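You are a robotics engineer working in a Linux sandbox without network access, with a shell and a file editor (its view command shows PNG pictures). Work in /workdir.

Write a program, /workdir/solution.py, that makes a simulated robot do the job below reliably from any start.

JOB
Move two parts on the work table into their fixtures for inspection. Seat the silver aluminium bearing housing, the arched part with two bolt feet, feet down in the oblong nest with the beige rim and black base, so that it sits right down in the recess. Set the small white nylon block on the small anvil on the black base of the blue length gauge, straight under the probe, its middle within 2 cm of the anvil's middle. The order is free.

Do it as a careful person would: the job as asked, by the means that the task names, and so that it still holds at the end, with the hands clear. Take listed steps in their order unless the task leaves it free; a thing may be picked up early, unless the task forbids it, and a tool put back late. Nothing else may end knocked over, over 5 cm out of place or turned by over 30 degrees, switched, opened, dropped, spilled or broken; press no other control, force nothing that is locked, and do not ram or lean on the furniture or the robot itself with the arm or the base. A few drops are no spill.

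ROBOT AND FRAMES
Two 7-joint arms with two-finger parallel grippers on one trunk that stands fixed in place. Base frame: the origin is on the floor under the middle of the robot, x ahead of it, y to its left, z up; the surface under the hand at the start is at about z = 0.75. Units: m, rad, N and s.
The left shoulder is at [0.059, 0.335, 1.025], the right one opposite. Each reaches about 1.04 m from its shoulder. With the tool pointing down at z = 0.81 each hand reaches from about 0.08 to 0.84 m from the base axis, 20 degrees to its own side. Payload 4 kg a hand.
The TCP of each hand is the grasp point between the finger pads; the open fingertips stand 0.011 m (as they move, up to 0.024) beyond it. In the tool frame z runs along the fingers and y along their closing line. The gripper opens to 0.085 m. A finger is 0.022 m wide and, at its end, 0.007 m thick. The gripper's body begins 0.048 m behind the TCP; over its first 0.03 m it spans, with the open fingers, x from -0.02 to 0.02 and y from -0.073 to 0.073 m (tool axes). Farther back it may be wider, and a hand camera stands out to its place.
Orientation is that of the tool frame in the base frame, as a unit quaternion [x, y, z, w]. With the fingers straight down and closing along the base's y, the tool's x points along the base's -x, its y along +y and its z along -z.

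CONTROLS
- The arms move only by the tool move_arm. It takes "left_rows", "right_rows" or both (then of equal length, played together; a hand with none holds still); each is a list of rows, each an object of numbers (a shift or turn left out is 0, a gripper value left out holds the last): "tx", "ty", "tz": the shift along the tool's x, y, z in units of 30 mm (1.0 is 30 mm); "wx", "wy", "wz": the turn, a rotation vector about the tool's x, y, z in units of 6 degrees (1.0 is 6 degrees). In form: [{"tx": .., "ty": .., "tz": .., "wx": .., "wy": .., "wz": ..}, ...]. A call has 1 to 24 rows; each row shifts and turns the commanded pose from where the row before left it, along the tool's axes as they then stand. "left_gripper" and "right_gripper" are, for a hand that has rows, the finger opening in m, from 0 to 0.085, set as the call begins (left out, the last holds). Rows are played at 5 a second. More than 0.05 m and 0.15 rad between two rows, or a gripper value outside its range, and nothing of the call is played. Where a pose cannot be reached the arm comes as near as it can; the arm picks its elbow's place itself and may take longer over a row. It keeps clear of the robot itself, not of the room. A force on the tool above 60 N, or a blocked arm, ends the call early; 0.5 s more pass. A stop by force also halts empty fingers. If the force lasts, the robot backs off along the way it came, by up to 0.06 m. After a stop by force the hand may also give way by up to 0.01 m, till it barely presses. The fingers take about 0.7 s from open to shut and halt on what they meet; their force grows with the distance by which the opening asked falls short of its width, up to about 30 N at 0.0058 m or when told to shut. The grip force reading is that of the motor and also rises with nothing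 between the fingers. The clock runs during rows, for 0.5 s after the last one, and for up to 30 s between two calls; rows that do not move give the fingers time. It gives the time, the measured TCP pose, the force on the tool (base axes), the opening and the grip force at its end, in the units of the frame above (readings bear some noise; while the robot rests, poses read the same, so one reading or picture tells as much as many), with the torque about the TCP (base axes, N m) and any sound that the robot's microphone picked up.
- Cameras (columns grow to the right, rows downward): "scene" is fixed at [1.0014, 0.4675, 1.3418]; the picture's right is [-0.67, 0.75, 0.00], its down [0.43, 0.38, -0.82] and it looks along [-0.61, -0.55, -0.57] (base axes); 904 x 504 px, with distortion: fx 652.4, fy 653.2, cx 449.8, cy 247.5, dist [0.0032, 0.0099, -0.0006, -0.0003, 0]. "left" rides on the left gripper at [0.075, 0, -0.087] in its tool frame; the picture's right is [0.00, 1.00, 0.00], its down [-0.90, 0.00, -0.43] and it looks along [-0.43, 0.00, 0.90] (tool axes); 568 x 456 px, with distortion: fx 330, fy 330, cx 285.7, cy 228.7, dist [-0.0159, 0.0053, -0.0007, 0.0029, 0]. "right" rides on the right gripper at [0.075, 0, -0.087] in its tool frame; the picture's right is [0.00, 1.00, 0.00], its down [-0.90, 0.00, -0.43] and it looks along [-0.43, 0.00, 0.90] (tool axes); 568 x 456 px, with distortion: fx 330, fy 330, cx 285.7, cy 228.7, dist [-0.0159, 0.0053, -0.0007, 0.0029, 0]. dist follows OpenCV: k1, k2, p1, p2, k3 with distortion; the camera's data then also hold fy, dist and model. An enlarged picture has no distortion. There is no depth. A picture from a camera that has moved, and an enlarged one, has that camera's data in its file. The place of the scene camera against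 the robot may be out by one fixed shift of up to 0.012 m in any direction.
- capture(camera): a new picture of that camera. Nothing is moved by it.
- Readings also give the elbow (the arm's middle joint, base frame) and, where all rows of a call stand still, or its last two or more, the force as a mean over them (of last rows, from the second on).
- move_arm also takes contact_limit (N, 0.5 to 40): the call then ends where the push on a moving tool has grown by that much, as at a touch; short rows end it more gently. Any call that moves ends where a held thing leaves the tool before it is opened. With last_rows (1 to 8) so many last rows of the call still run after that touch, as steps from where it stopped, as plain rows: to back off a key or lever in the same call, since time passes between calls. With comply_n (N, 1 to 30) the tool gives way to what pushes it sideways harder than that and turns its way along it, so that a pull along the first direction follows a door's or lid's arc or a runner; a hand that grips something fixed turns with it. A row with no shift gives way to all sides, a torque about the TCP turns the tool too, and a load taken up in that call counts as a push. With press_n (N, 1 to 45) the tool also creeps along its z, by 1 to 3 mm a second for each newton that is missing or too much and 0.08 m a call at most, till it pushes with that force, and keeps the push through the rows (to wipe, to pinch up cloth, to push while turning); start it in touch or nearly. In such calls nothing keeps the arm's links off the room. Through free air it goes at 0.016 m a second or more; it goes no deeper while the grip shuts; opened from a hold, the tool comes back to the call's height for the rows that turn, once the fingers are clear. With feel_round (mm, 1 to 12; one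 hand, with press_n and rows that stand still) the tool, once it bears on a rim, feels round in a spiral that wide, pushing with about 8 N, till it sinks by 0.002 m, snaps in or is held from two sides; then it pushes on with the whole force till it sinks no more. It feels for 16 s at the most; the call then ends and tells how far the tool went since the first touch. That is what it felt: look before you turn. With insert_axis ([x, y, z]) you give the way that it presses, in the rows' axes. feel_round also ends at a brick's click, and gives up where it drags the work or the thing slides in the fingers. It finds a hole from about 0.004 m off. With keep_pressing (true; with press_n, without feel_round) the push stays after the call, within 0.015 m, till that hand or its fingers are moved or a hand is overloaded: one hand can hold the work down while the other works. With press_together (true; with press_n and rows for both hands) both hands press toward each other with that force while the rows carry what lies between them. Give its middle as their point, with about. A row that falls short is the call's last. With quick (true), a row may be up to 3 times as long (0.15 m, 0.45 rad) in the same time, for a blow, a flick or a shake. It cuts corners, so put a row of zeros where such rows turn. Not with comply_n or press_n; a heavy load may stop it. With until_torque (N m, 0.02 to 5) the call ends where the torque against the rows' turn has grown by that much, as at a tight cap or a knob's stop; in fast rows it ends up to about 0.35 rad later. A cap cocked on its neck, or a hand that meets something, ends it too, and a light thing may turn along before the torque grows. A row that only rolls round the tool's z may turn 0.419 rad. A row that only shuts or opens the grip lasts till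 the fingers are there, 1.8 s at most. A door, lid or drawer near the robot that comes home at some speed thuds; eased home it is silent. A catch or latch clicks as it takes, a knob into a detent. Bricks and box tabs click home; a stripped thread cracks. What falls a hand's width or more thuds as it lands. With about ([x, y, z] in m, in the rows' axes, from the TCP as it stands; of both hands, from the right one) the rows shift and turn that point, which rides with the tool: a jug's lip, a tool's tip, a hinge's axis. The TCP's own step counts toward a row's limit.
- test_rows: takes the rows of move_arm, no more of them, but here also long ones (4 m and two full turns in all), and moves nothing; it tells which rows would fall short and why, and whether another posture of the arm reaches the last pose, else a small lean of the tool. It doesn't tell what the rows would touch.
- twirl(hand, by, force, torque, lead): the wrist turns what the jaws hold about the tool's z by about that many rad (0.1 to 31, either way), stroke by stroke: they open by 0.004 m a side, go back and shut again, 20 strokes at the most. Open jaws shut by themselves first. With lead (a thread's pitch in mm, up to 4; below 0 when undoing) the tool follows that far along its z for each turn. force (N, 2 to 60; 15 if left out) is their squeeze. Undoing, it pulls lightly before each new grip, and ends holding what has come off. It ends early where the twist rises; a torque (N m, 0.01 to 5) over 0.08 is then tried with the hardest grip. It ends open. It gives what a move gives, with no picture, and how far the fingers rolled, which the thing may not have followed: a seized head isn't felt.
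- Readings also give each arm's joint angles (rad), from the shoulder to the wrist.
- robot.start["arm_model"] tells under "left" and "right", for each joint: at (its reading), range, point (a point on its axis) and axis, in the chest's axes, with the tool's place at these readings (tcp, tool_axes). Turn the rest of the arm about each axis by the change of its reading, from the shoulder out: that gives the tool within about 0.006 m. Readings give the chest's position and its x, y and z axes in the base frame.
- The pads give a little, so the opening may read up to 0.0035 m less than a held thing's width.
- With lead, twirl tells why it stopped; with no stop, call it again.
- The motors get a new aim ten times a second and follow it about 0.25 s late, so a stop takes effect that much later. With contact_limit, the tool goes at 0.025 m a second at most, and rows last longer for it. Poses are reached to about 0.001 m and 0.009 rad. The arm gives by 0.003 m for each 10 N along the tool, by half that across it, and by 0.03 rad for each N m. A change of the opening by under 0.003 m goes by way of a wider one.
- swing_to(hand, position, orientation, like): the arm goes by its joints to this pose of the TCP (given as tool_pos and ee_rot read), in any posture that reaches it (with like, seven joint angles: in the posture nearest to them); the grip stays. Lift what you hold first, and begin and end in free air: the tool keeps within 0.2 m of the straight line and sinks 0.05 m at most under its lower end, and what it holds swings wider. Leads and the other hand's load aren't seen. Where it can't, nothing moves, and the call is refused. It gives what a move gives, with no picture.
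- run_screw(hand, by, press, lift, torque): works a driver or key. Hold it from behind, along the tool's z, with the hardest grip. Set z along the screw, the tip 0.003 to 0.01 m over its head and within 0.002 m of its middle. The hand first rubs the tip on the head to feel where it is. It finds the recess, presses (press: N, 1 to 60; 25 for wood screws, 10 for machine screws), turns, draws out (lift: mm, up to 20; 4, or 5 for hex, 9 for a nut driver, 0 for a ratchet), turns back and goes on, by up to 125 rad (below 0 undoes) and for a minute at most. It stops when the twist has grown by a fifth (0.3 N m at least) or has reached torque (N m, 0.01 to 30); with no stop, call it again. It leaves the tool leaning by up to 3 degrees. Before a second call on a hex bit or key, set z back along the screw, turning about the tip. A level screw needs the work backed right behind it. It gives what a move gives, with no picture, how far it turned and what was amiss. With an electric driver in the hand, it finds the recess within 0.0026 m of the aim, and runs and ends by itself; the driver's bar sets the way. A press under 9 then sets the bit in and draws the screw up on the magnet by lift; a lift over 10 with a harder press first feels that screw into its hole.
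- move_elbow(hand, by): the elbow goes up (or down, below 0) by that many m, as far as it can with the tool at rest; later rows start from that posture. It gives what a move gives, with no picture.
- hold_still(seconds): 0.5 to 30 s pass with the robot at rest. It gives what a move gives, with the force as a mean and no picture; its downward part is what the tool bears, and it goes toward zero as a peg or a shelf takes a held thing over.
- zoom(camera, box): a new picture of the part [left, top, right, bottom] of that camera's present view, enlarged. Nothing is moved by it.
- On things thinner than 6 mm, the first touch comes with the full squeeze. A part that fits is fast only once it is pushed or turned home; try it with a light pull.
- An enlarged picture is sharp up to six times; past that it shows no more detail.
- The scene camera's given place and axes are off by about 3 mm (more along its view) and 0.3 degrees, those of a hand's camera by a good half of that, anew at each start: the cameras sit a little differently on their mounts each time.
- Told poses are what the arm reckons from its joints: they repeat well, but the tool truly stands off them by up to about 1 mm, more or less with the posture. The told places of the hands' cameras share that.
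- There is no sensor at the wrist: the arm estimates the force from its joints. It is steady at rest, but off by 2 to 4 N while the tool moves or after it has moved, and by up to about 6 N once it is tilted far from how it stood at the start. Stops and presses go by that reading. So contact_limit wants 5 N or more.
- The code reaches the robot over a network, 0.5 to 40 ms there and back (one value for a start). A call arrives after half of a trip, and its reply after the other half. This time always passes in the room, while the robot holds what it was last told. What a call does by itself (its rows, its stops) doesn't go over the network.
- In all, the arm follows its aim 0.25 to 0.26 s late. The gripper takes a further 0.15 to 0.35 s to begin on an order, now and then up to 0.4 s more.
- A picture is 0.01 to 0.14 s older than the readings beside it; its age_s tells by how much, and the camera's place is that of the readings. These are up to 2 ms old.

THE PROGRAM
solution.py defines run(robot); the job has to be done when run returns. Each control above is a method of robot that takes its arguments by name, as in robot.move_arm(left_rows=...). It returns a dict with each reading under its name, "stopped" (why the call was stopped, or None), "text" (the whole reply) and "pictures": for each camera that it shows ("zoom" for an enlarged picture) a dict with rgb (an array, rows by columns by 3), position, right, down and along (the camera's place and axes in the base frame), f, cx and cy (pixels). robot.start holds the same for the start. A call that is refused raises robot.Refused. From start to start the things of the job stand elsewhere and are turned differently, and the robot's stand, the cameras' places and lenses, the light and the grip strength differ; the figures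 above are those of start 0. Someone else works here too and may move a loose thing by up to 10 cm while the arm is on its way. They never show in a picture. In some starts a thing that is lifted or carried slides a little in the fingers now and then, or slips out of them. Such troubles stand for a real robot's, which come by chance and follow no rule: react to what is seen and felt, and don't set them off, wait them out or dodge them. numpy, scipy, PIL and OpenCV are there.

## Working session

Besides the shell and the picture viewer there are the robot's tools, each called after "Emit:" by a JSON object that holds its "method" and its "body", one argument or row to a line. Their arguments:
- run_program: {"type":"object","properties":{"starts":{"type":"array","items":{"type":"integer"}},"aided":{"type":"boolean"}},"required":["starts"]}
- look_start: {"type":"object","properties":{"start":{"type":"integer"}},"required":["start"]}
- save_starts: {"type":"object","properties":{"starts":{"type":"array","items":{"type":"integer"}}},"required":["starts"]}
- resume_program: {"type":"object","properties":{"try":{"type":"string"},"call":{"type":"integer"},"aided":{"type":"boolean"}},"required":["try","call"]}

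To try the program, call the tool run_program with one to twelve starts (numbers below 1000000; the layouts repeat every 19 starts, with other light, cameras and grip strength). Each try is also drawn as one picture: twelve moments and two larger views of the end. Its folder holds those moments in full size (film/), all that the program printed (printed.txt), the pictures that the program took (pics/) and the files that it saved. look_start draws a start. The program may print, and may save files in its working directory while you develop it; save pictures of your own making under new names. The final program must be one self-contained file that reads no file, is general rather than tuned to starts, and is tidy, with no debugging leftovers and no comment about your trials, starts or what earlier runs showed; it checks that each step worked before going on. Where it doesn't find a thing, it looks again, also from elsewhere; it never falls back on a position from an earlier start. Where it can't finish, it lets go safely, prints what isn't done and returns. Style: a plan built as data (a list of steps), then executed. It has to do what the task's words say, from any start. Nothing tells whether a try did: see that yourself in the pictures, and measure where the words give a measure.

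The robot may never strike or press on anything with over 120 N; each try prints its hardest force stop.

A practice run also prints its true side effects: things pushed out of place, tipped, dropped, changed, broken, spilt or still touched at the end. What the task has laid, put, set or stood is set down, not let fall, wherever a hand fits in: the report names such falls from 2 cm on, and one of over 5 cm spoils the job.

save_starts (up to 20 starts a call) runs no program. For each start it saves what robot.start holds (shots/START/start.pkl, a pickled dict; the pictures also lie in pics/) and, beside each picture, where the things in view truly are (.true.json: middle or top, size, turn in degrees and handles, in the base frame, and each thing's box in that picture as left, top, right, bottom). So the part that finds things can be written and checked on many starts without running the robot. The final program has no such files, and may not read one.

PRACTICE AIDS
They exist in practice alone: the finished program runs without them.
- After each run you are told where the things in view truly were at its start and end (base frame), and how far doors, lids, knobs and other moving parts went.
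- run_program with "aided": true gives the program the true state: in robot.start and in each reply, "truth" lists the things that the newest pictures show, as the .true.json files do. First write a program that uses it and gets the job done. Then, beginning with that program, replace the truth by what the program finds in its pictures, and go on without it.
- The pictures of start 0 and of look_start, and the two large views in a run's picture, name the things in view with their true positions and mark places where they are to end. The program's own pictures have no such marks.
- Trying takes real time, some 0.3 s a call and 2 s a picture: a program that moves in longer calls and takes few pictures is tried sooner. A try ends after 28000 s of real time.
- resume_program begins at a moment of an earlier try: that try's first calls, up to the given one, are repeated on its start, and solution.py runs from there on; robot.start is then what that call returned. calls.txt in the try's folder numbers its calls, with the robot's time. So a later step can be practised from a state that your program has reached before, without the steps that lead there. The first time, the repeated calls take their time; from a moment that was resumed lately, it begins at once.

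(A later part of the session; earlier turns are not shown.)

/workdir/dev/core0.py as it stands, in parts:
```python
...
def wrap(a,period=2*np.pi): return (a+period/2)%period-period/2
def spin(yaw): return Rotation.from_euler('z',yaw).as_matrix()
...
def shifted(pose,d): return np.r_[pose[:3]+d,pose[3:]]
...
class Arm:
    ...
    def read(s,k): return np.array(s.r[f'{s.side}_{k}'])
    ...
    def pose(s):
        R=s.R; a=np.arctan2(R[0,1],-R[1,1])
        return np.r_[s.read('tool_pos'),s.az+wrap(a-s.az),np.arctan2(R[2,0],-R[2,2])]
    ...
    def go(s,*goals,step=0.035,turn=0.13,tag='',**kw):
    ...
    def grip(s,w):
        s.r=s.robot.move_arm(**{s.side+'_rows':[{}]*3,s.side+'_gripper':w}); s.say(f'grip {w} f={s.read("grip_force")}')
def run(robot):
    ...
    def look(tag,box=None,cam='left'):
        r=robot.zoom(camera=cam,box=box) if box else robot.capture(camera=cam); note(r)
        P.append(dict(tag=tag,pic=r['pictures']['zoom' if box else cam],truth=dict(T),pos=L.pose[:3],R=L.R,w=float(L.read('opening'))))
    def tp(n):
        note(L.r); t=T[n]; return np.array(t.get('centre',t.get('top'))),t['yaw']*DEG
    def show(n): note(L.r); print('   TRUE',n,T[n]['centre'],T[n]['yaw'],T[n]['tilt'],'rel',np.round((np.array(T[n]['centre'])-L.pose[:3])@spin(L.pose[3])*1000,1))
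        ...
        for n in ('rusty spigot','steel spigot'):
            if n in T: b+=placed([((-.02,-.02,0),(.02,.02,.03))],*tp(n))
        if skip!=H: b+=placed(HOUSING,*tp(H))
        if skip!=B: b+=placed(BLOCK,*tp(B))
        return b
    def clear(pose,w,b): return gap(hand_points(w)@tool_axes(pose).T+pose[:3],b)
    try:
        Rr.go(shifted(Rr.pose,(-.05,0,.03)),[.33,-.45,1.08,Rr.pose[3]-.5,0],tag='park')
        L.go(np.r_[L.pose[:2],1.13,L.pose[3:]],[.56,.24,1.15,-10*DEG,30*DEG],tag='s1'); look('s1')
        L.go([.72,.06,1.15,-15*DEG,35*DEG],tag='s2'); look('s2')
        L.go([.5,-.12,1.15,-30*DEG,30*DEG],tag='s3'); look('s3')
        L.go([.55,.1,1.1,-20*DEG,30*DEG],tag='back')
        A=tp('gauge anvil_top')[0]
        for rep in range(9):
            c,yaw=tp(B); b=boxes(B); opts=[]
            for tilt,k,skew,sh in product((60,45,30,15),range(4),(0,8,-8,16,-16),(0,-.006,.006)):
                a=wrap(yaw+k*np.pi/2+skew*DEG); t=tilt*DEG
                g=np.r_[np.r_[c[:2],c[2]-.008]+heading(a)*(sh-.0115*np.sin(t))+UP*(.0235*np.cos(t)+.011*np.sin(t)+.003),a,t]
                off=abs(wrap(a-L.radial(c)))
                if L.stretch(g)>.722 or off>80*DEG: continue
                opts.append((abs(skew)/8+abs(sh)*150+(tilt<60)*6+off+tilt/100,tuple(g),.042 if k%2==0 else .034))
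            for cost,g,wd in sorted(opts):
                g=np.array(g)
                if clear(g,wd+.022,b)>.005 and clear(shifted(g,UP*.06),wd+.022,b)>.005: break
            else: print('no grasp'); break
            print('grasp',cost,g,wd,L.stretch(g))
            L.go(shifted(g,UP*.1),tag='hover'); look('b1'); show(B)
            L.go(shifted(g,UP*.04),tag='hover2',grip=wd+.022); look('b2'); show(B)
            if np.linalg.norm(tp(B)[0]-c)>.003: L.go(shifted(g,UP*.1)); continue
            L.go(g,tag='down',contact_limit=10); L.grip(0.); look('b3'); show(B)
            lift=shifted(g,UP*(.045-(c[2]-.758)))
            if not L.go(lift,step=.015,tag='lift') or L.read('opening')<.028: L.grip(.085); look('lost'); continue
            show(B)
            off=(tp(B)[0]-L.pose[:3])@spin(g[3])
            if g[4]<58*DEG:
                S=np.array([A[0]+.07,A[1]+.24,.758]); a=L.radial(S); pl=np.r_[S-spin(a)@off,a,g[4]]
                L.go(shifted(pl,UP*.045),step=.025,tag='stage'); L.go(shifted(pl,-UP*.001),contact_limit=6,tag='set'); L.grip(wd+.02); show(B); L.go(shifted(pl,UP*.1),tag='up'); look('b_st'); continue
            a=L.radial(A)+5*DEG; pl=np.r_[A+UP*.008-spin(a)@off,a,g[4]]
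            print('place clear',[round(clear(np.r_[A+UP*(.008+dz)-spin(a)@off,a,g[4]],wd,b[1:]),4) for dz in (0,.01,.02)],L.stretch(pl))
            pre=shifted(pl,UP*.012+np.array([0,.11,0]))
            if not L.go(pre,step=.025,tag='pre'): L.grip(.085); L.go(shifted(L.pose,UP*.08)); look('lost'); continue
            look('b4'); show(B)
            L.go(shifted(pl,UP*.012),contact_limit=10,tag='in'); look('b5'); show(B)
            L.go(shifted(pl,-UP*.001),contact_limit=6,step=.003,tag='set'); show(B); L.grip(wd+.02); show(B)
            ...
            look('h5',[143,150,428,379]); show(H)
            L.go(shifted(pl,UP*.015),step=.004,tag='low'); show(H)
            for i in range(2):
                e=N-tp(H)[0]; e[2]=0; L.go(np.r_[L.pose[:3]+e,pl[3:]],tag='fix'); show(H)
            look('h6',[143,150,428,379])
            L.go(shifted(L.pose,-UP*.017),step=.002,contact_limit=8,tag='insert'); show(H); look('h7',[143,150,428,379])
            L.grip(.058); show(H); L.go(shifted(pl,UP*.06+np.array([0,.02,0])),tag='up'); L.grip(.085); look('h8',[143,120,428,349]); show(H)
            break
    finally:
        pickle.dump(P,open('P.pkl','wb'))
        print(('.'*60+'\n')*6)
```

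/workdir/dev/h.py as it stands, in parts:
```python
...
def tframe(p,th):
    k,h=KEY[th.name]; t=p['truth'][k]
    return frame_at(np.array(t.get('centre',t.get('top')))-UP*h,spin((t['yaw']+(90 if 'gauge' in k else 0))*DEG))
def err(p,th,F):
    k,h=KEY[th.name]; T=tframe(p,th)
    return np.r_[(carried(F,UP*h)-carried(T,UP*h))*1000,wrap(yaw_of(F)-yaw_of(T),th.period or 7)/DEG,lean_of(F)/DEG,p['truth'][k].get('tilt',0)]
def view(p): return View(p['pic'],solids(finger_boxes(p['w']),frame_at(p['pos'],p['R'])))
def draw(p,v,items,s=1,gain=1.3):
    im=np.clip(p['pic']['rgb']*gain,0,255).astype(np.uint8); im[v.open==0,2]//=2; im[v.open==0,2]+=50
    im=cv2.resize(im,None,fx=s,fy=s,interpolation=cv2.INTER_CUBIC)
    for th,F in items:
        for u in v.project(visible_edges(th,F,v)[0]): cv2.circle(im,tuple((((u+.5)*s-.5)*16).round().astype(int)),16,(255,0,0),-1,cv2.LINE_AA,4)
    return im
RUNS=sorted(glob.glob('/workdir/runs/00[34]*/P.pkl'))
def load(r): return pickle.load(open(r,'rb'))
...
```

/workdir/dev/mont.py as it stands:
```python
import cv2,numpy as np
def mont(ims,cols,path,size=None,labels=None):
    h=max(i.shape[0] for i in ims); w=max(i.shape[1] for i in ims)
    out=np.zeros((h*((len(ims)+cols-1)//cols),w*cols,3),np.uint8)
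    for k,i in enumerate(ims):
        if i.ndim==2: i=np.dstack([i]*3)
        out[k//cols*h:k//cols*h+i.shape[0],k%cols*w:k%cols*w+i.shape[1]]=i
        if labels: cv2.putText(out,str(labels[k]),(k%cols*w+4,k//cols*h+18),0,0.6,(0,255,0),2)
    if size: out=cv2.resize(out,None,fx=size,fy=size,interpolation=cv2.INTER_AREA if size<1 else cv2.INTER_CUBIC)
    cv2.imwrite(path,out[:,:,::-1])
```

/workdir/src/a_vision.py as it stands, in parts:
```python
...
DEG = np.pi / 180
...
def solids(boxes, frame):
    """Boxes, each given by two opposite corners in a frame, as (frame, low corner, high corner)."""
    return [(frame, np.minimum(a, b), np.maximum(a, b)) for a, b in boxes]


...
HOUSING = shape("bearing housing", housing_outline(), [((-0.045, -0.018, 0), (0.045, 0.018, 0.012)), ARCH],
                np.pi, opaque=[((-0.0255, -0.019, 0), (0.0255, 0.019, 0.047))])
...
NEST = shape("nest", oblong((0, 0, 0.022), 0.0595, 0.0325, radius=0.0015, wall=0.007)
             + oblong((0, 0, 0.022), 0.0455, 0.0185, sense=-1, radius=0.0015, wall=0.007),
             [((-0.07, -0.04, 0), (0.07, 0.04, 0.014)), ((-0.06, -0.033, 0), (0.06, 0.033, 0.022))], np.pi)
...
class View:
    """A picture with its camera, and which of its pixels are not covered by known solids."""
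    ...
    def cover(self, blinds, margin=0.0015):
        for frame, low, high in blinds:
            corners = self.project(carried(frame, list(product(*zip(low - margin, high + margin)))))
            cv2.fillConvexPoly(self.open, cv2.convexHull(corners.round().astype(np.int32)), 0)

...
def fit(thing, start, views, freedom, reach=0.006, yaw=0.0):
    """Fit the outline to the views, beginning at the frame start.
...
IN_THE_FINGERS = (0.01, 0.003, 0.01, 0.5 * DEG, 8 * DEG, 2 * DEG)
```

View /workdir/dev/a.png

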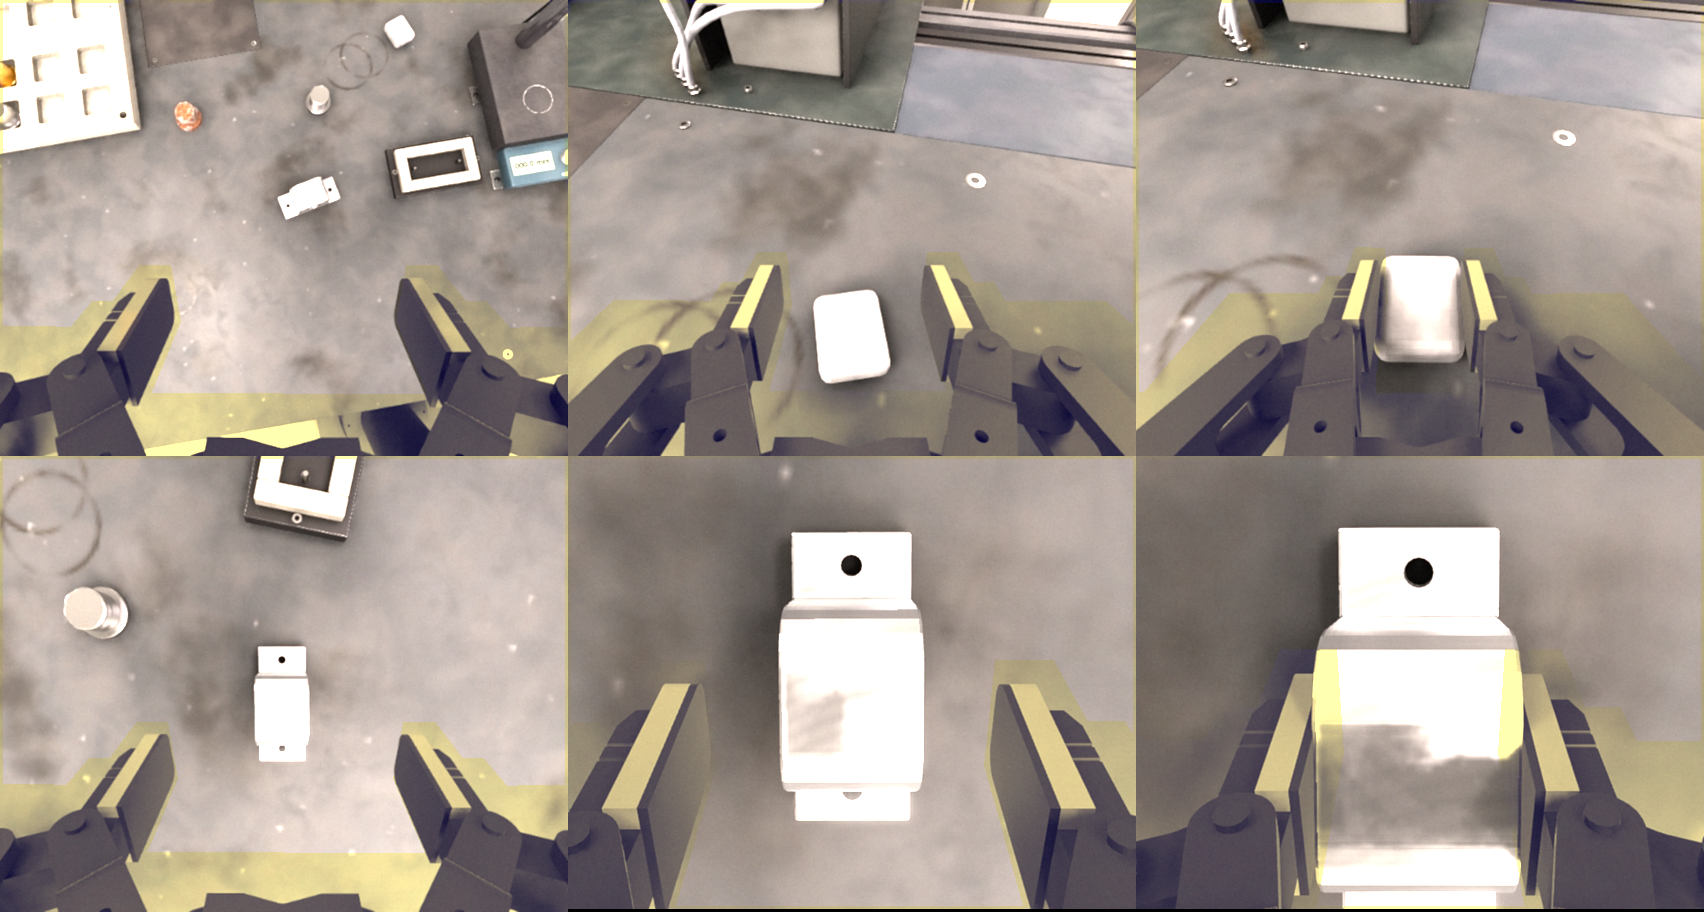

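```bash
cd /workdir/dev; cat > t4.py <<'E'
from h import *
def az(p): return np.arctan2(p['R'][0,1],-p['R'][1,1])
ims=[];lab=[]
for r in RUNS:
    P=load(r); print(r[14:-6])
    seen=set()
    for p in P[::-1]:
        t=p['tag']
        if t not in('h3','h6','h7','h8') or t in seen: continue
        seen.add(t)
        v=View(p['pic'],[]); f=fit(HOUSING,tframe(p,HOUSING),[v],IN_THE_FINGERS,.006,az(p))
        s=f'  {t} tilt {np.arctan2(p["R"][2,0],-p["R"][2,2])/DEG:.0f} H {f.match:.2f} {f.seen:.2f} {err(p,HOUSING,f.frame).round(1)}'
        if t!='h3':
            v=view(p); v.cover(solids(HOUSING.boxes,f.frame)); n=fit(NEST,tframe(p,NEST),[v],(.02,.02,.005,.002,.002,.05))
            s+=f' N {n.match:.2f} {n.seen:.2f} {err(p,NEST,n.frame)[:4].round(1)} rel {((f.frame-n.frame)[:3,3]*1000-(0,0,12)).round(1)}'
            if t=='h6': ims.append(draw(p,View(p['pic'],[]),[(HOUSING,f.frame)])//2+draw(p,v,[(NEST,n.frame)])//2); lab.append(r[14:-6])
        print(s)
mont(ims[:12],4,'a.png',.8,lab)
E
python3 t4.py
```

```text
003_start0
  h3 tilt 20 H 1.00 0.73 [-0.9  0.7 -3.   0.   0.5  0. ]
003_start16
  h8 tilt 20 H 1.00 0.86 [-1.9  2.5 -3.1  0.1  0.2  0. ] N 0.95 0.58 [-1.8  2.2  0.6 -0.2] rel [-0.1  0.3 -3.7]
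  h7 tilt 20 H 0.98 0.61 [-1.5  3.4 -5.2  0.   7.1  3. ] N 0.79 0.24 [-1.8  2.1  0.9 -0.2] rel [ 0.4 -1.7  1.1]
  h6 tilt 20 H 1.00 0.61 [-2.4  3.1 -4.9  0.7  3.7  1. ] N 0.79 0.24 [-1.1  1.9  2.  -0.1] rel [-0.2 -0.3  8.2]
  h3 tilt 20 H 1.00 0.61 [-3.5  0.5 -5.8  0.4  4.1  0. ]
003_start3
  h8 tilt 20 H 0.99 0.86 [-1.3 -1.5 -2.6  0.2  0.5  0. ] N 0.99 0.58 [-1.2 -1.5  0.7  0.1] rel [-0.1  0.3 -3.3]
  h7 tilt 20 H 1.00 0.61 [-1.5 -0.  -5.3  0.3  5.   0. ] N 0.50 0.15 [-1.5 -0.   1.1  0.1] rel [ 0.  -2.2 -6.3]
  h6 tilt 20 H 1.00 0.61 [-1.6 -0.6 -5.6 -0.1  4.4  1. ] N 0.49 0.25 [-1.6 -0.5  1.2  0.1] rel [ 0.  -2.   7.3]
  h3 tilt 20 H 0.99 0.61 [-0.8 -0.2 -5.2  0.3  4.7  0. ]
004_start1
  h8 tilt 20 H 1.00 0.88 [ 0.5  1.  -4.7 -0.1  0.2  0. ] N 0.99 0.58 [ 0.4  0.8 -1.2 -0.1] rel [ 0.1  0.2 -3.5]
  h7 tilt 20 H 1.00 0.61 [ 0.7  2.3 -7.1 -0.5  5.2  0. ] N 0.48 0.14 [ 0.5 -0.  -1.1 -0.1] rel [ 0.2  0.1 -5.9]
  h6 tilt 20 H 1.00 0.61 [-0.1  2.1 -7.1 -0.5  3.9  0. ] N 0.82 0.25 [ 0.3  1.3 -0.6 -0.2] rel [ 0.5 -0.9  9.6]
  h3 tilt 20 H 1.00 0.61 [ 2.1 -1.7 -5.2 -0.1  2.5  0. ]
004_start11
  h8 tilt 20 H 1.00 0.86 [-1.9  2.1 -3.   0.3  0.4  0. ] N 0.98 0.61 [-1.5  2.4  0.5  0.1] rel [3.6 1.5 6.5]
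  h7 tilt 20 H 0.87 0.59 [-1.8 -0.7  4.4  0.8 10.6  3. ] N 0.95 0.29 [-1.7  2.   1.1  0.1] rel [ 1.9  3.9 13.7]
  h6 tilt 20 H 0.95 0.61 [-2.3  2.8 -4.7  2.4  1.1  3. ] N 0.97 0.33 [-1.7  1.9  1.2  0.2] rel [1.6 2.4 4.1]
  h3 tilt 20 H 0.98 0.61 [-3.2  1.1 -5.5  0.1  4.3  0. ]
004_start14
  h8 tilt 20 H 1.00 0.86 [ 0.  -1.7  0.2  0.1  0.6  0. ] N 0.99 0.58 [-0.  -2.   4.1 -0.2] rel [-0.   0.  -3.9]
  h7 tilt 20 H 1.00 0.61 [ 0.3 -0.9 -1.8 -0.1  5.   0. ] N 0.46 0.24 [ 0.2  3.   4.4 -0.2] rel [ 0.  -6.1 -6.1]
  h6 tilt 20 H 1.00 0.61 [-0.  -1.2 -1.8  0.1  3.9  0. ] N 0.82 0.25 [-0.1 -1.9  4.7 -0.2] rel [ 0.1 -1.   8.5]
  h3 tilt 20 H 1.00 0.61 [ 0.4 -2.3 -1.7 -0.7  4.7  0. ]
004_start15
  h8 tilt 20 H 1.00 0.86 [-0.  -0.3 -3.1  0.2  0.3  0. ] N 0.99 0.58 [-0.2 -0.5  0.2  0.1] rel [ 0.   0.1 -3.3]
  h7 tilt 20 H 1.00 0.61 [-0.   0.6 -5.6  0.   4.9  0. ] N 0.50 0.15 [-0.3 -0.   0.7  0.1] rel [ 0.3 -1.5 -6.2]
  h6 tilt 20 H 1.00 0.61 [ 0.2  0.5 -6.3  0.   3.8  0. ] N 0.82 0.25 [-0.2 -0.4  0.6  0.1] rel [ 0.3 -0.8  9.1]
  h3 tilt 20 H 0.89 0.61 [ 0.1 -1.1 -0.8 -1.   3.1  0. ]
004_start17
  h8 tilt 20 H 0.52 0.86 [-0.4 -3.8 -4.9  1.7 14.5  6. ] N 0.93 0.58 [ 0.7  1.2  0.9 -0.1] rel [-0.8  1.3  3.1]
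  h7 tilt 20 H 0.98 0.61 [ 0.9  3.  -4.9  0.3  5.   0. ] N 0.48 0.14 [0.7 0.  1.4 0. ] rel [ 1.2 -0.1  3.8]
  h6 tilt 20 H 1.00 0.61 [ 1.1  2.8 -5.3  0.2  4.1  0. ] N 0.50 0.15 [ 0.6 -0.   1.5  0.1] rel [0.5 1.  8.3]
  h3 tilt 20 H 0.98 0.61 [-1.1  1.7 -4.6 -0.2  4.7  0. ]
004_start18
  h8 tilt 20 H 1.00 0.88 [ 2.7 -0.7 -2.9 -0.   0.1  0. ] N 0.99 0.58 [ 2.7 -0.9  0.4 -0.3] rel [ 0.   0.2 -3.3]
  h7 tilt 20 H 1.00 0.61 [ 2.6  0.2 -5.9 -0.1  5.3  0. ] N 0.48 0.14 [ 2.6 -0.   0.4 -0.4] rel [ 0.  -2.  -6.2]
  h6 tilt 20 H 1.00 0.61 [ 2.6  0.3 -6.2  0.1  4.6  0. ] N 0.74 0.22 [ 2.7 -0.9  0.5 -0.4] rel [-0.1 -0.8  8.4]
  h3 tilt 20 H 1.00 0.61 [ 0.4  0.1 -6.  -0.6  5.   0. ]
004_start2
  h8 tilt 20 H 1.00 0.86 [-0.8  1.  -3.6 -0.   0.1  0. ] N 0.99 0.58 [-0.8  1.  -0.2 -0.2] rel [ 0.  -0.1 -3.5]
  h7 tilt 20 H 1.00 0.61 [-1.   2.3 -6.1  0.3  4.6  0. ] N 0.82 0.25 [-0.7  1.   0.3 -0.3] rel [ 0.7 -0.7  3.7]
  h6 tilt 20 H 1.00 0.61 [-0.2  2.4 -6.7  0.3  4.4  0. ] N 0.82 0.25 [-0.6  0.9  0.2 -0.2] rel [ 0.4 -0.5  8.1]
  h3 tilt 20 H 1.00 0.61 [-0.8  2.1 -6.1  0.4  4.9  0. ]
004_start5
  h8 tilt 20 H 1.00 0.86 [ 0.4  2.5 -6.3  0.   0.4  0. ] N 0.99 0.58 [ 0.4  2.1 -2.7 -0.1] rel [ 0.   0.3 -3.6]
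  h7 tilt 20 H 1.00 0.61 [ 0.3  3.5 -8.6 -0.1  4.6  0. ] N 0.46 0.21 [ 0.2  0.1 -2.7 -0.1] rel [ 0.1  1.3 -5.9]
  h6 tilt 20 H 1.00 0.61 [ 0.5  3.6 -9.3 -0.3  4.5  0. ] N 0.79 0.24 [ 0.4  2.4 -2.5 -0.1] rel [ 0.1 -0.7  8.2]
  h3 tilt 20 H 0.91 0.61 [-0.7  1.7 -3.8  1.2  2.8  0. ]
004_start6
  h8 tilt 20 H 0.96 0.59 [ 0.7 -0.4 -2.5 -0.5  0.1  0. ] N 1.00 0.37 [ 0.7 -0.7  0.8 -0.1] rel [-5.  51.3  6.7]
  h7 tilt 20 H 0.89 0.61 [-0.  -1.  -0.3  0.9  2.9  0. ] N 0.80 0.24 [ 0.7 -0.   0.9 -0.1] rel [-6.  51.2  8.8]
  h6 tilt 20 H 0.89 0.61 [-0.3 -1.8 -0.3  0.9  2.9  0. ] N 0.77 0.23 [ 0.7 -0.   1.3 -0.1] rel [-6.3 51.5 25.4]
  h3 tilt 20 H 1.00 0.61 [-1.   1.1 -5.4 -0.   4.8  0. ]
004_start9
  h8 tilt 20 H 1.00 0.88 [-0.2  0.1 -1.9  0.1  0.2  0. ] N 0.99 0.58 [-0.3 -0.3  1.6 -0.1] rel [ 0.   0.3 -3.5]
  h7 tilt 20 H 0.98 0.73 [-0.3 -0.5 -1.9 -0.1  0.3  0. ] N 0.48 0.14 [-0.5  0.   1.7 -0.2] rel [ 0.2 -0.4 -3.7]
  h6 tilt 20 H 0.75 0.81 [ 0.7 -2.5  2.3 -0.9  8.2  1. ] N 0.88 0.27 [-0.3 -0.2  2.  -0.2] rel [ 0.9  1.4 16.6]
  h3 tilt 20 H 0.98 0.73 [ 0.2 -0.4 -1.9 -0.1  0.6  0. ]
```

View /workdir/dev/a.png

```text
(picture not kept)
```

```bash
cd /workdir; python3 - <<'E'
s=open('dev/core0.py').read()
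a=s.index("        L.go(np.r_[L.pose[:2],1.13"); b=s.index("    finally:")
s=s[:a]+'''        L.go(np.r_[L.pose[:2],1.13,L.pose[3:]],[.56,.24,1.15,-10*DEG,30*DEG],tag='s1'); look('s1')
        N,ny=tp('housing nest_top')
        def zoomat(tag,c,r):
            R=L.R; o=L.pose[:3]+R@[.075,0,-.087]; A=R@np.array([[0,1,0],[-.9026,0,-.4305],[-.4305,0,.9026]]).T
            l=(c-o)@A; u=285.7+330*l[0]/l[2]; v=228.7+330*l[1]/l[2]; h=330*r/l[2]
            look(tag,[int(max(u-h,0)),int(max(v-h,0)),int(min(u+h,568)),int(min(v+h,456))])
        def ring(tag):
            for d in ((0,.0,.11),(.07,.04,.12),(-.07,.04,.12),(0,.09,.13),(0,-.03,.2),(0,0,.25)):
                L.go(np.r_[N+d,ny,30*DEG],tag=tag); zoomat(tag,N+UP*.015,.07)
        ring('cn')
        for tilt in (30,40,35):
            c,yaw=tp(H); a=-np.pi/2+wrap(yaw+np.pi/2-.5,np.pi)+.5; t=tilt*DEG
            off=np.array([.006*np.sin(t),0,-(.02+.0235*np.cos(t)+.011*np.sin(t))])
            g=np.r_[c-UP*.025-spin(a)@off,a,t]; pl=np.r_[N-spin(ny)@off,ny,t]
            Z=[100,156,472,456]
            L.go(shifted(g,UP*.11),tag='hover'); look('h1')
            L.go(shifted(g,UP*.05),tag='hover2',grip=.058); look('h2',Z)
            L.go(g,tag='down',contact_limit=10); L.grip(0.); look('h3',Z); show(H)
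            L.go(shifted(g,UP*.04),step=.015,tag='lift'); look('h4',Z)
            L.go(shifted(pl,UP*.028),step=.025,tag='carry'); look('h5',Z); show(H)
            L.go(shifted(pl,UP*.015),step=.004,tag='low'); show(H)
            for i in range(2):
                e=N-tp(H)[0]; e[2]=0; L.go(np.r_[L.pose[:3]+e,pl[3:]],tag='fix'); show(H)
            look('h6',Z); look('h6f')
            L.go(shifted(L.pose,-UP*.017),step=.002,contact_limit=8,tag='insert'); show(H); look('h7',Z)
            L.grip(.058); show(H); L.go(shifted(pl,UP*.06),tag='up'); L.grip(.085); look('h8'); show(H)
        ring('ch')
'''+s[b:]
open('solution.py','w').write(s)
E
```

```text
(no output)
```

Emit:
{"method": "run_program", "body": {
  "starts": [1,14],
  "aided": true
}}

```text
start 1: the program ran to its end; ended at 100 s after 94 calls; force stops 0; side effects: none; picture: runs/005_start1/film.png
truly, at the start (base frame, m): aluminium bearing housing middle [0.578, 0.251, 0.775], turned 76.0 degrees; housing nest top [0.63, -0.02, 0.762], turned -90.0 degrees; housing nest middle [0.63, -0.02, 0.761], turned -90.0 degrees; white nylon block middle [0.909, 0.265, 0.758], turned -147.0 degrees; gauge anvil top [0.7, -0.185, 0.785], turned -90.0 degrees; gauge probe middle [0.7, -0.185, 0.975], slid to 0.0 (shut 0.0, open 0.11); white measure button middle [0.606, -0.22, 0.776], slid to -0.0 (shut 0.0, open 0.004); green wheel button middle [0.615, -0.345, 0.814], slid to -0.0 (shut 0.0, open 0.004); steel spigot middle [0.595, 0.14, 0.765], turned -90.0 degrees; rusty spigot middle [0.605, 0.35, 0.765], turned -90.0 degrees; red stop button middle [0.615, -0.4, 0.814], slid to -0.0 (shut 0.0, open 0.004); blue cycle button middle [0.615, -0.455, 0.814], slid to -0.0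 (shut 0.0, open 0.004); yellow reset button middle [0.674, -0.455, 0.814], slid to -0.0 (shut 0.0, open 0.004); hatch switch middle [0.615, -0.525, 0.822], turned to 0.0 degrees (shut 0.0, open 90.0)
truly, at the end (base frame, m): aluminium bearing housing middle [0.63, -0.02, 0.787], turned 90.0 degrees; housing nest top [0.63, -0.02, 0.762], turned -90.0 degrees; housing nest middle [0.63, -0.02, 0.761], turned -90.0 degrees; white nylon block middle [0.909, 0.265, 0.758], turned -147.0 degrees; gauge anvil top [0.7, -0.185, 0.785], turned -90.0 degrees; gauge probe middle [0.7, -0.185, 0.975], slid to 0.0 (shut 0.0, open 0.11); steel spigot middle [0.595, 0.14, 0.765], turned -90.0 degrees; white measure button middle [0.606, -0.22, 0.776], slid to -0.0 (shut 0.0, open 0.004); green wheel button middle [0.615, -0.345, 0.814], slid to -0.0 (shut 0.0, open 0.004); blue cycle button middle [0.615, -0.455, 0.814], slid to -0.0 (shut 0.0, open 0.004); hatch switch middle [0.615, -0.525, 0.822], turned to 0.0 degrees (shut 0.0, open 90.0); chuck switch middle [0.615, -0.605, 0.822], turned to 0.0 degrees (shut 0.0, open 90.0); yellow reset button middle [0.674, -0.455, 0.814], slid to -0.0 (shut 0.0, open 0.004); rusty spigot middle [0.605, 0.35, 0.765], turned -90.0 degrees
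truly, parts that move: gauge probe slides from 0 (shut) to 110 (open) mm: 0 at the start, 0 to 0 on the way, 0 at the end; white measure button slides from 0 (shut) to 4 (open) mm: -0 at the start, -0 to -0 on the way, -0 at the end; green wheel button slides from 0 (shut) to 4 (open) mm: -0 at the start, -0 to -0 on the way, -0 at the end; red stop button slides from 0 (shut) to 4 (open) mm: -0 at the start, -0 to -0 on the way, -0 at the end; blue cycle button slides from 0 (shut) to 4 (open) mm: -0 at the start, -0 to -0 on the way, -0 at the end; yellow reset button slides from 0 (shut) to 4 (open) mm: -0 at the start, -0 to -0 on the way, -0 at the end; hatch switch turns from 0 (shut) to 90 (open) degrees: 0 at the start, 0 to 0 on the way, 0 at the end; chuck switch turns from 0 (shut) to 90 (open) degrees: 0 at the start, 0 to 0 on the way, 0 at the end
0.1 -0.2  0.4] [-0.2  0.4] q [ 0.   1.  -0.6  1.3 -0.2  0.7  1.4] el 1.2411 F [-0.7  0.8 -0.2] w 0.0359 
   TRUE aluminium bearing housing [0.63, -0.02, 0.802] 90.0 1 rel [  3.7   0.  -20.7]
84.1 l fix -> [ 0.63  -0.016  0.823] [-90.  35.] err [0.2 0.4 0.2] [-0.2 -0.1] q [ 0.   1.  -0.5  1.2 -0.2  0.8  1.4] el 1.2422 F [ 0.5  1.  -0.6] w 0.0359 
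   TRUE aluminium bearing housing [0.63, -0.019, 0.802] 90.0 1 rel [  3.1  -0.2 -20.9]
86.8 l insert -> [ 0.63  -0.016  0.806] [-90.  35.] err [ 0.  -0.5  2.2] [ 0.  -0.1] q [ 0.   1.1 -0.5  1.2 -0.2  0.7  1.4] el 1.2331 F [-1.3 -1.2  5.7] w 0.0359 
   TRUE aluminium bearing housing [0.63, -0.02, 0.787] 90.0 0 rel [  3.6  -0.2 -21.1]
89.2 l grip 0.058 f=0.0 q [ 0.   1.1 -0.5  1.2 -0.2  0.7  1.4] el 1.232 F [0.6 0.7 2. ] w 0.0589 
   TRUE aluminium bearing housing [0.63, -0.02, 0.787] 90.0 0 rel [  3.6  -0.2 -21.1]
90.3 l up -> [ 0.63  -0.017  0.868] [-90.  35.] err [-0.3  1.2 -2.2] [-0.  -0.1] q [ 0.   1.  -0.6  1.2 -0.2  0.8  1.4] el 1.265 F [-0.1  0.7  2.7] w 0.0589 
92.0 l grip 0.085 f=0.0 q [ 0.   1.  -0.6  1.2 -0.2  0.8  1.4] el 1.265 F [0.  0.1 2. ] w 0.0853 
   TRUE aluminium bearing housing [0.63, -0.02, 0.787] 90.0 0 rel [  4.7   0.3 -78.5]
93.0 l ch -> [ 0.63  -0.02   0.872] [-90.  30.] err [ 0.1 -0.6 -0.6] [-0.1  0.2] q [ 0.1  0.9 -0.5  1.2 -0.1  0.9  1.3] el 1.272 F [0.4 1.6 0.9] w 0.0853 
94.4 l ch -> [0.7   0.02  0.882] [-90.  30.] err [-0.3  0.6  0.6] [0.1 0.3] q [ 0.1  1.1 -0.5  0.8 -0.1  1.1  1.3] el 1.2311 F [-0.8  1.2  1.4] w 0.0853 
95.9 l ch -> [0.56  0.02  0.882] [-90.  30.] err [0.2 0.2 0. ] [ 0.1 -0.3] q [-0.   0.8 -0.5  1.5 -0.2  0.7  1.3] el 1.3239 F [0.1 0.8 1.8] w 0.0853 
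97.3 l ch -> [0.63  0.07  0.892] [-90.  30.] err [ 0.  -0.4  0.1] [-0.   0.1] q [-0.1  0.9 -0.5  1.3 -0.1  0.9  1.4] el 1.2941 F [-0.4  0.5  1.9] w 0.0853 
98.9 l ch -> [ 0.63  -0.05   0.962] [-90.  30.] err [ 0.2 -0.6 -1. ] [0.1 0.1] q [ 0.2  0.9 -0.5  1.  -0.1  1.1  1.2] el 1.295 F [0.6 0.  1.3] w 0.0853 
100.0 l ch -> [ 0.63  -0.02   1.012] [-90.  30.] err [-0.3  0.4  0.7] [0.1 0.1] q [ 0.1  0.8 -0.5  0.9 -0.1  1.2  1.2] el 1.3151 F [0.1 1.1 2.2] w 0.0853 
............................................................
............................................................
............................................................
............................................................
............................................................
............................................................

start 14: the program ran to its end; ended at 95 s after 94 calls; force stops 0; side effects: none; picture: runs/005_start14/film.png
truly, at the start (base frame, m): aluminium bearing housing middle [0.682, 0.215, 0.775], turned -173.0 degrees; housing nest top [0.68, -0.07, 0.762], turned -90.0 degrees; housing nest middle [0.68, -0.07, 0.761], turned -90.0 degrees; white nylon block middle [0.771, 0.31, 0.758], turned -177.0 degrees; gauge anvil top [0.75, -0.235, 0.785], turned -90.0 degrees; gauge probe middle [0.75, -0.235, 0.975], slid to 0.0 (shut 0.0, open 0.11); white measure button middle [0.656, -0.27, 0.776], slid to -0.0 (shut 0.0, open 0.004); red stop button middle [0.665, -0.45, 0.814], slid to -0.0 (shut 0.0, open 0.004); rusty spigot middle [0.637, 0.3, 0.765], turned -90.0 degrees; blue cycle button middle [0.665, -0.505, 0.814], slid to -0.0 (shut 0.0, open 0.004); steel spigot middle [0.627, 0.09, 0.765], turned -90.0 degrees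; yellow reset button middle [0.724, -0.505, 0.814], slid to -0.0 (shut 0.0, open 0.004); hatch switch middle [0.665, -0.575, 0.822], turned to 0.0 degrees (shut 0.0, open 90.0)
truly, at the end (base frame, m): aluminium bearing housing middle [0.68, -0.07, 0.787], turned 90.0 degrees; housing nest top [0.68, -0.07, 0.762], turned -90.0 degrees; housing nest middle [0.68, -0.07, 0.761], turned -90.0 degrees; white nylon block middle [0.771, 0.31, 0.758], turned -177.0 degrees; gauge anvil top [0.75, -0.235, 0.785], turned -90.0 degrees; gauge probe middle [0.75, -0.235, 0.975], slid to 0.0 (shut 0.0, open 0.11); steel spigot middle [0.627, 0.09, 0.765], turned -90.0 degrees; white measure button middle [0.656, -0.27, 0.776], slid to -0.0 (shut 0.0, open 0.004); red stop button middle [0.665, -0.45, 0.814], slid to -0.0 (shut 0.0, open 0.004); blue cycle button middle [0.665, -0.505, 0.814], slid to -0.0 (shut 0.0, open 0.004); hatch switch middle [0.665, -0.575, 0.822], turned to 0.0 degrees (shut 0.0, open 90.0); rusty spigot middle [0.637, 0.3, 0.765], turned -90.0 degrees
truly, parts that move: gauge probe slides from 0 (shut) to 110 (open) mm: 0 at the start, 0 to 0 on the way, 0 at the end; white measure button slides from 0 (shut) to 4 (open) mm: -0 at the start, -0 to -0 on the way, -0 at the end; red stop button slides from 0 (shut) to 4 (open) mm: -0 at the start, -0 to -0 on the way, -0 at the end; blue cycle button slides from 0 (shut) to 4 (open) mm: -0 at the start, -0 to -0 on the way, -0 at the end; yellow reset button slides from 0 (shut) to 4 (open) mm: -0 at the start, -0 to -0 on the way, -0 at the end; hatch switch turns from 0 (shut) to 90 (open) degrees: 0 at the start, 0 to 0 on the way, 0 at the end
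0.5] [ 0.2 -0.2] q [ 0.   1.3 -1.   0.9  0.5  1.   1. ] el 1.1411 F [ 0.3  1.8 -1.5] w 0.036 
   TRUE aluminium bearing housing [0.68, -0.07, 0.802] 90.0 0 rel [  3.3  -0.1 -20.7]
79.2 l fix -> [ 0.68  -0.067  0.823] [-90.  35.] err [-0.4 -0.4  0. ] [-0.2 -0.1] q [ 0.   1.3 -1.   0.9  0.5  1.   1. ] el 1.141 F [-0.3  2.2 -3.5] w 0.036 
   TRUE aluminium bearing housing [0.68, -0.07, 0.802] 90.0 0 rel [  2.9   0.3 -20.7]
81.9 l insert -> [ 0.68  -0.067  0.806] [-90.  35.] err [0.2 0.  1.9] [ 0. -0.] q [ 0.   1.3 -1.1  0.9  0.5  0.9  1. ] el 1.128 F [-1.4  1.   2.3] w 0.036 
   TRUE aluminium bearing housing [0.68, -0.07, 0.787] 90.0 0 rel [  2.9   0.1 -20.6]
83.6 l grip 0.058 f=0.1 q [ 0.   1.3 -1.1  0.9  0.5  0.9  1. ] el 1.1269 F [ 0.6  3.1 -0.1] w 0.0583 
   TRUE aluminium bearing housing [0.68, -0.07, 0.787] 90.0 0 rel [  3.1   0.1 -19.1]
84.8 l up -> [ 0.68  -0.067  0.868] [-90.  35.] err [-0.1 -0.1  0.3] [-0.2 -0.1] q [ 0.   1.3 -1.1  0.9  0.5  1.   1. ] el 1.1619 F [0.7 3.8 0.1] w 0.0583 
86.5 l grip 0.085 f=0.1 q [ 0.   1.3 -1.1  0.9  0.5  1.   1. ] el 1.1619 F [0.4 3.8 0.1] w 0.0852 
   TRUE aluminium bearing housing [0.68, -0.07, 0.787] 90.0 0 rel [  3.4   0.1 -81. ]
87.5 l ch -> [ 0.68  -0.07   0.872] [-90.  30.] err [ 0.1 -0.4  0.1] [0.  0.3] q [ 0.1  1.2 -1.   0.8  0.5  1.1  0.9] el 1.169 F [-0.1  3.4  2.3] w 0.0852 
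89.0 l ch -> [ 0.75  -0.03   0.882] [-90.  30.] err [ 0.  -0.2 -0.5] [-0.   0.1] q [ 0.2  1.4 -1.   0.2  0.5  1.4  1.2] el 1.117 F [-0.7  3.3 -0.1] w 0.0852 
91.0 l ch -> [ 0.61  -0.03   0.882] [-90.  30.] err [-0.3  1.5  0.3] [-0. -0.] q [-0.1  1.1 -1.   1.2  0.5  0.9  0.8] el 1.226 F [-2.1  3.   0.8] w 0.0852 
92.4 l ch -> [0.68  0.02  0.892] [-90.  30.] err [ 0.7 -0.3 -0.1] [-0.1  0.1] q [-0.1  1.2 -1.1  0.9  0.5  1.1  1. ] el 1.195 F [-0.1  4.  -0.3] w 0.0852 
94.2 l ch -> [ 0.68  -0.1    0.962] [-90.  30.] err [-0.3 -0.5 -0.2] [-0.  -0.2] q [ 0.2  1.2 -1.   0.5  0.5  1.3  0.9] el 1.196 F [0.8 4.7 1.4] w 0.0852 
95.3 l ch -> [ 0.68  -0.07   1.012] [-90.  30.] err [-0.6  0.1  0.2] [-0.  -0.3] q [ 0.2  1.1 -1.   0.5  0.4  1.4  1. ] el 1.219 F [-0.8  1.8  1.6] w 0.0852 
............................................................
............................................................
............................................................
............................................................
............................................................
............................................................
```

```bash
cd /workdir/dev; cat > t5.py <<'E'
from h import *
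P=load('/workdir/runs/005_start1/P.pkl');Q=load('/workdir/runs/005_start14/P.pkl')
S=[p for p in P if p['tag']=='h6']+[[p for p in P if p['tag']=='cn'][1]]+[p for p in Q if p['tag']=='h6']+[[p for p in P if p['tag']=='ch'][1]]+[p for p in Q if p['tag']=='h6f'][1:]+[[p for p in Q if p['tag']=='cn'][0]]+[[p for p in Q if p['tag']=='ch'][2]]
mont([p['pic']['rgb'] for p in S],4,'a.png',.8,[p['tag'] for p in S])
E
python3 t5.py
```

```text
(no output)
```

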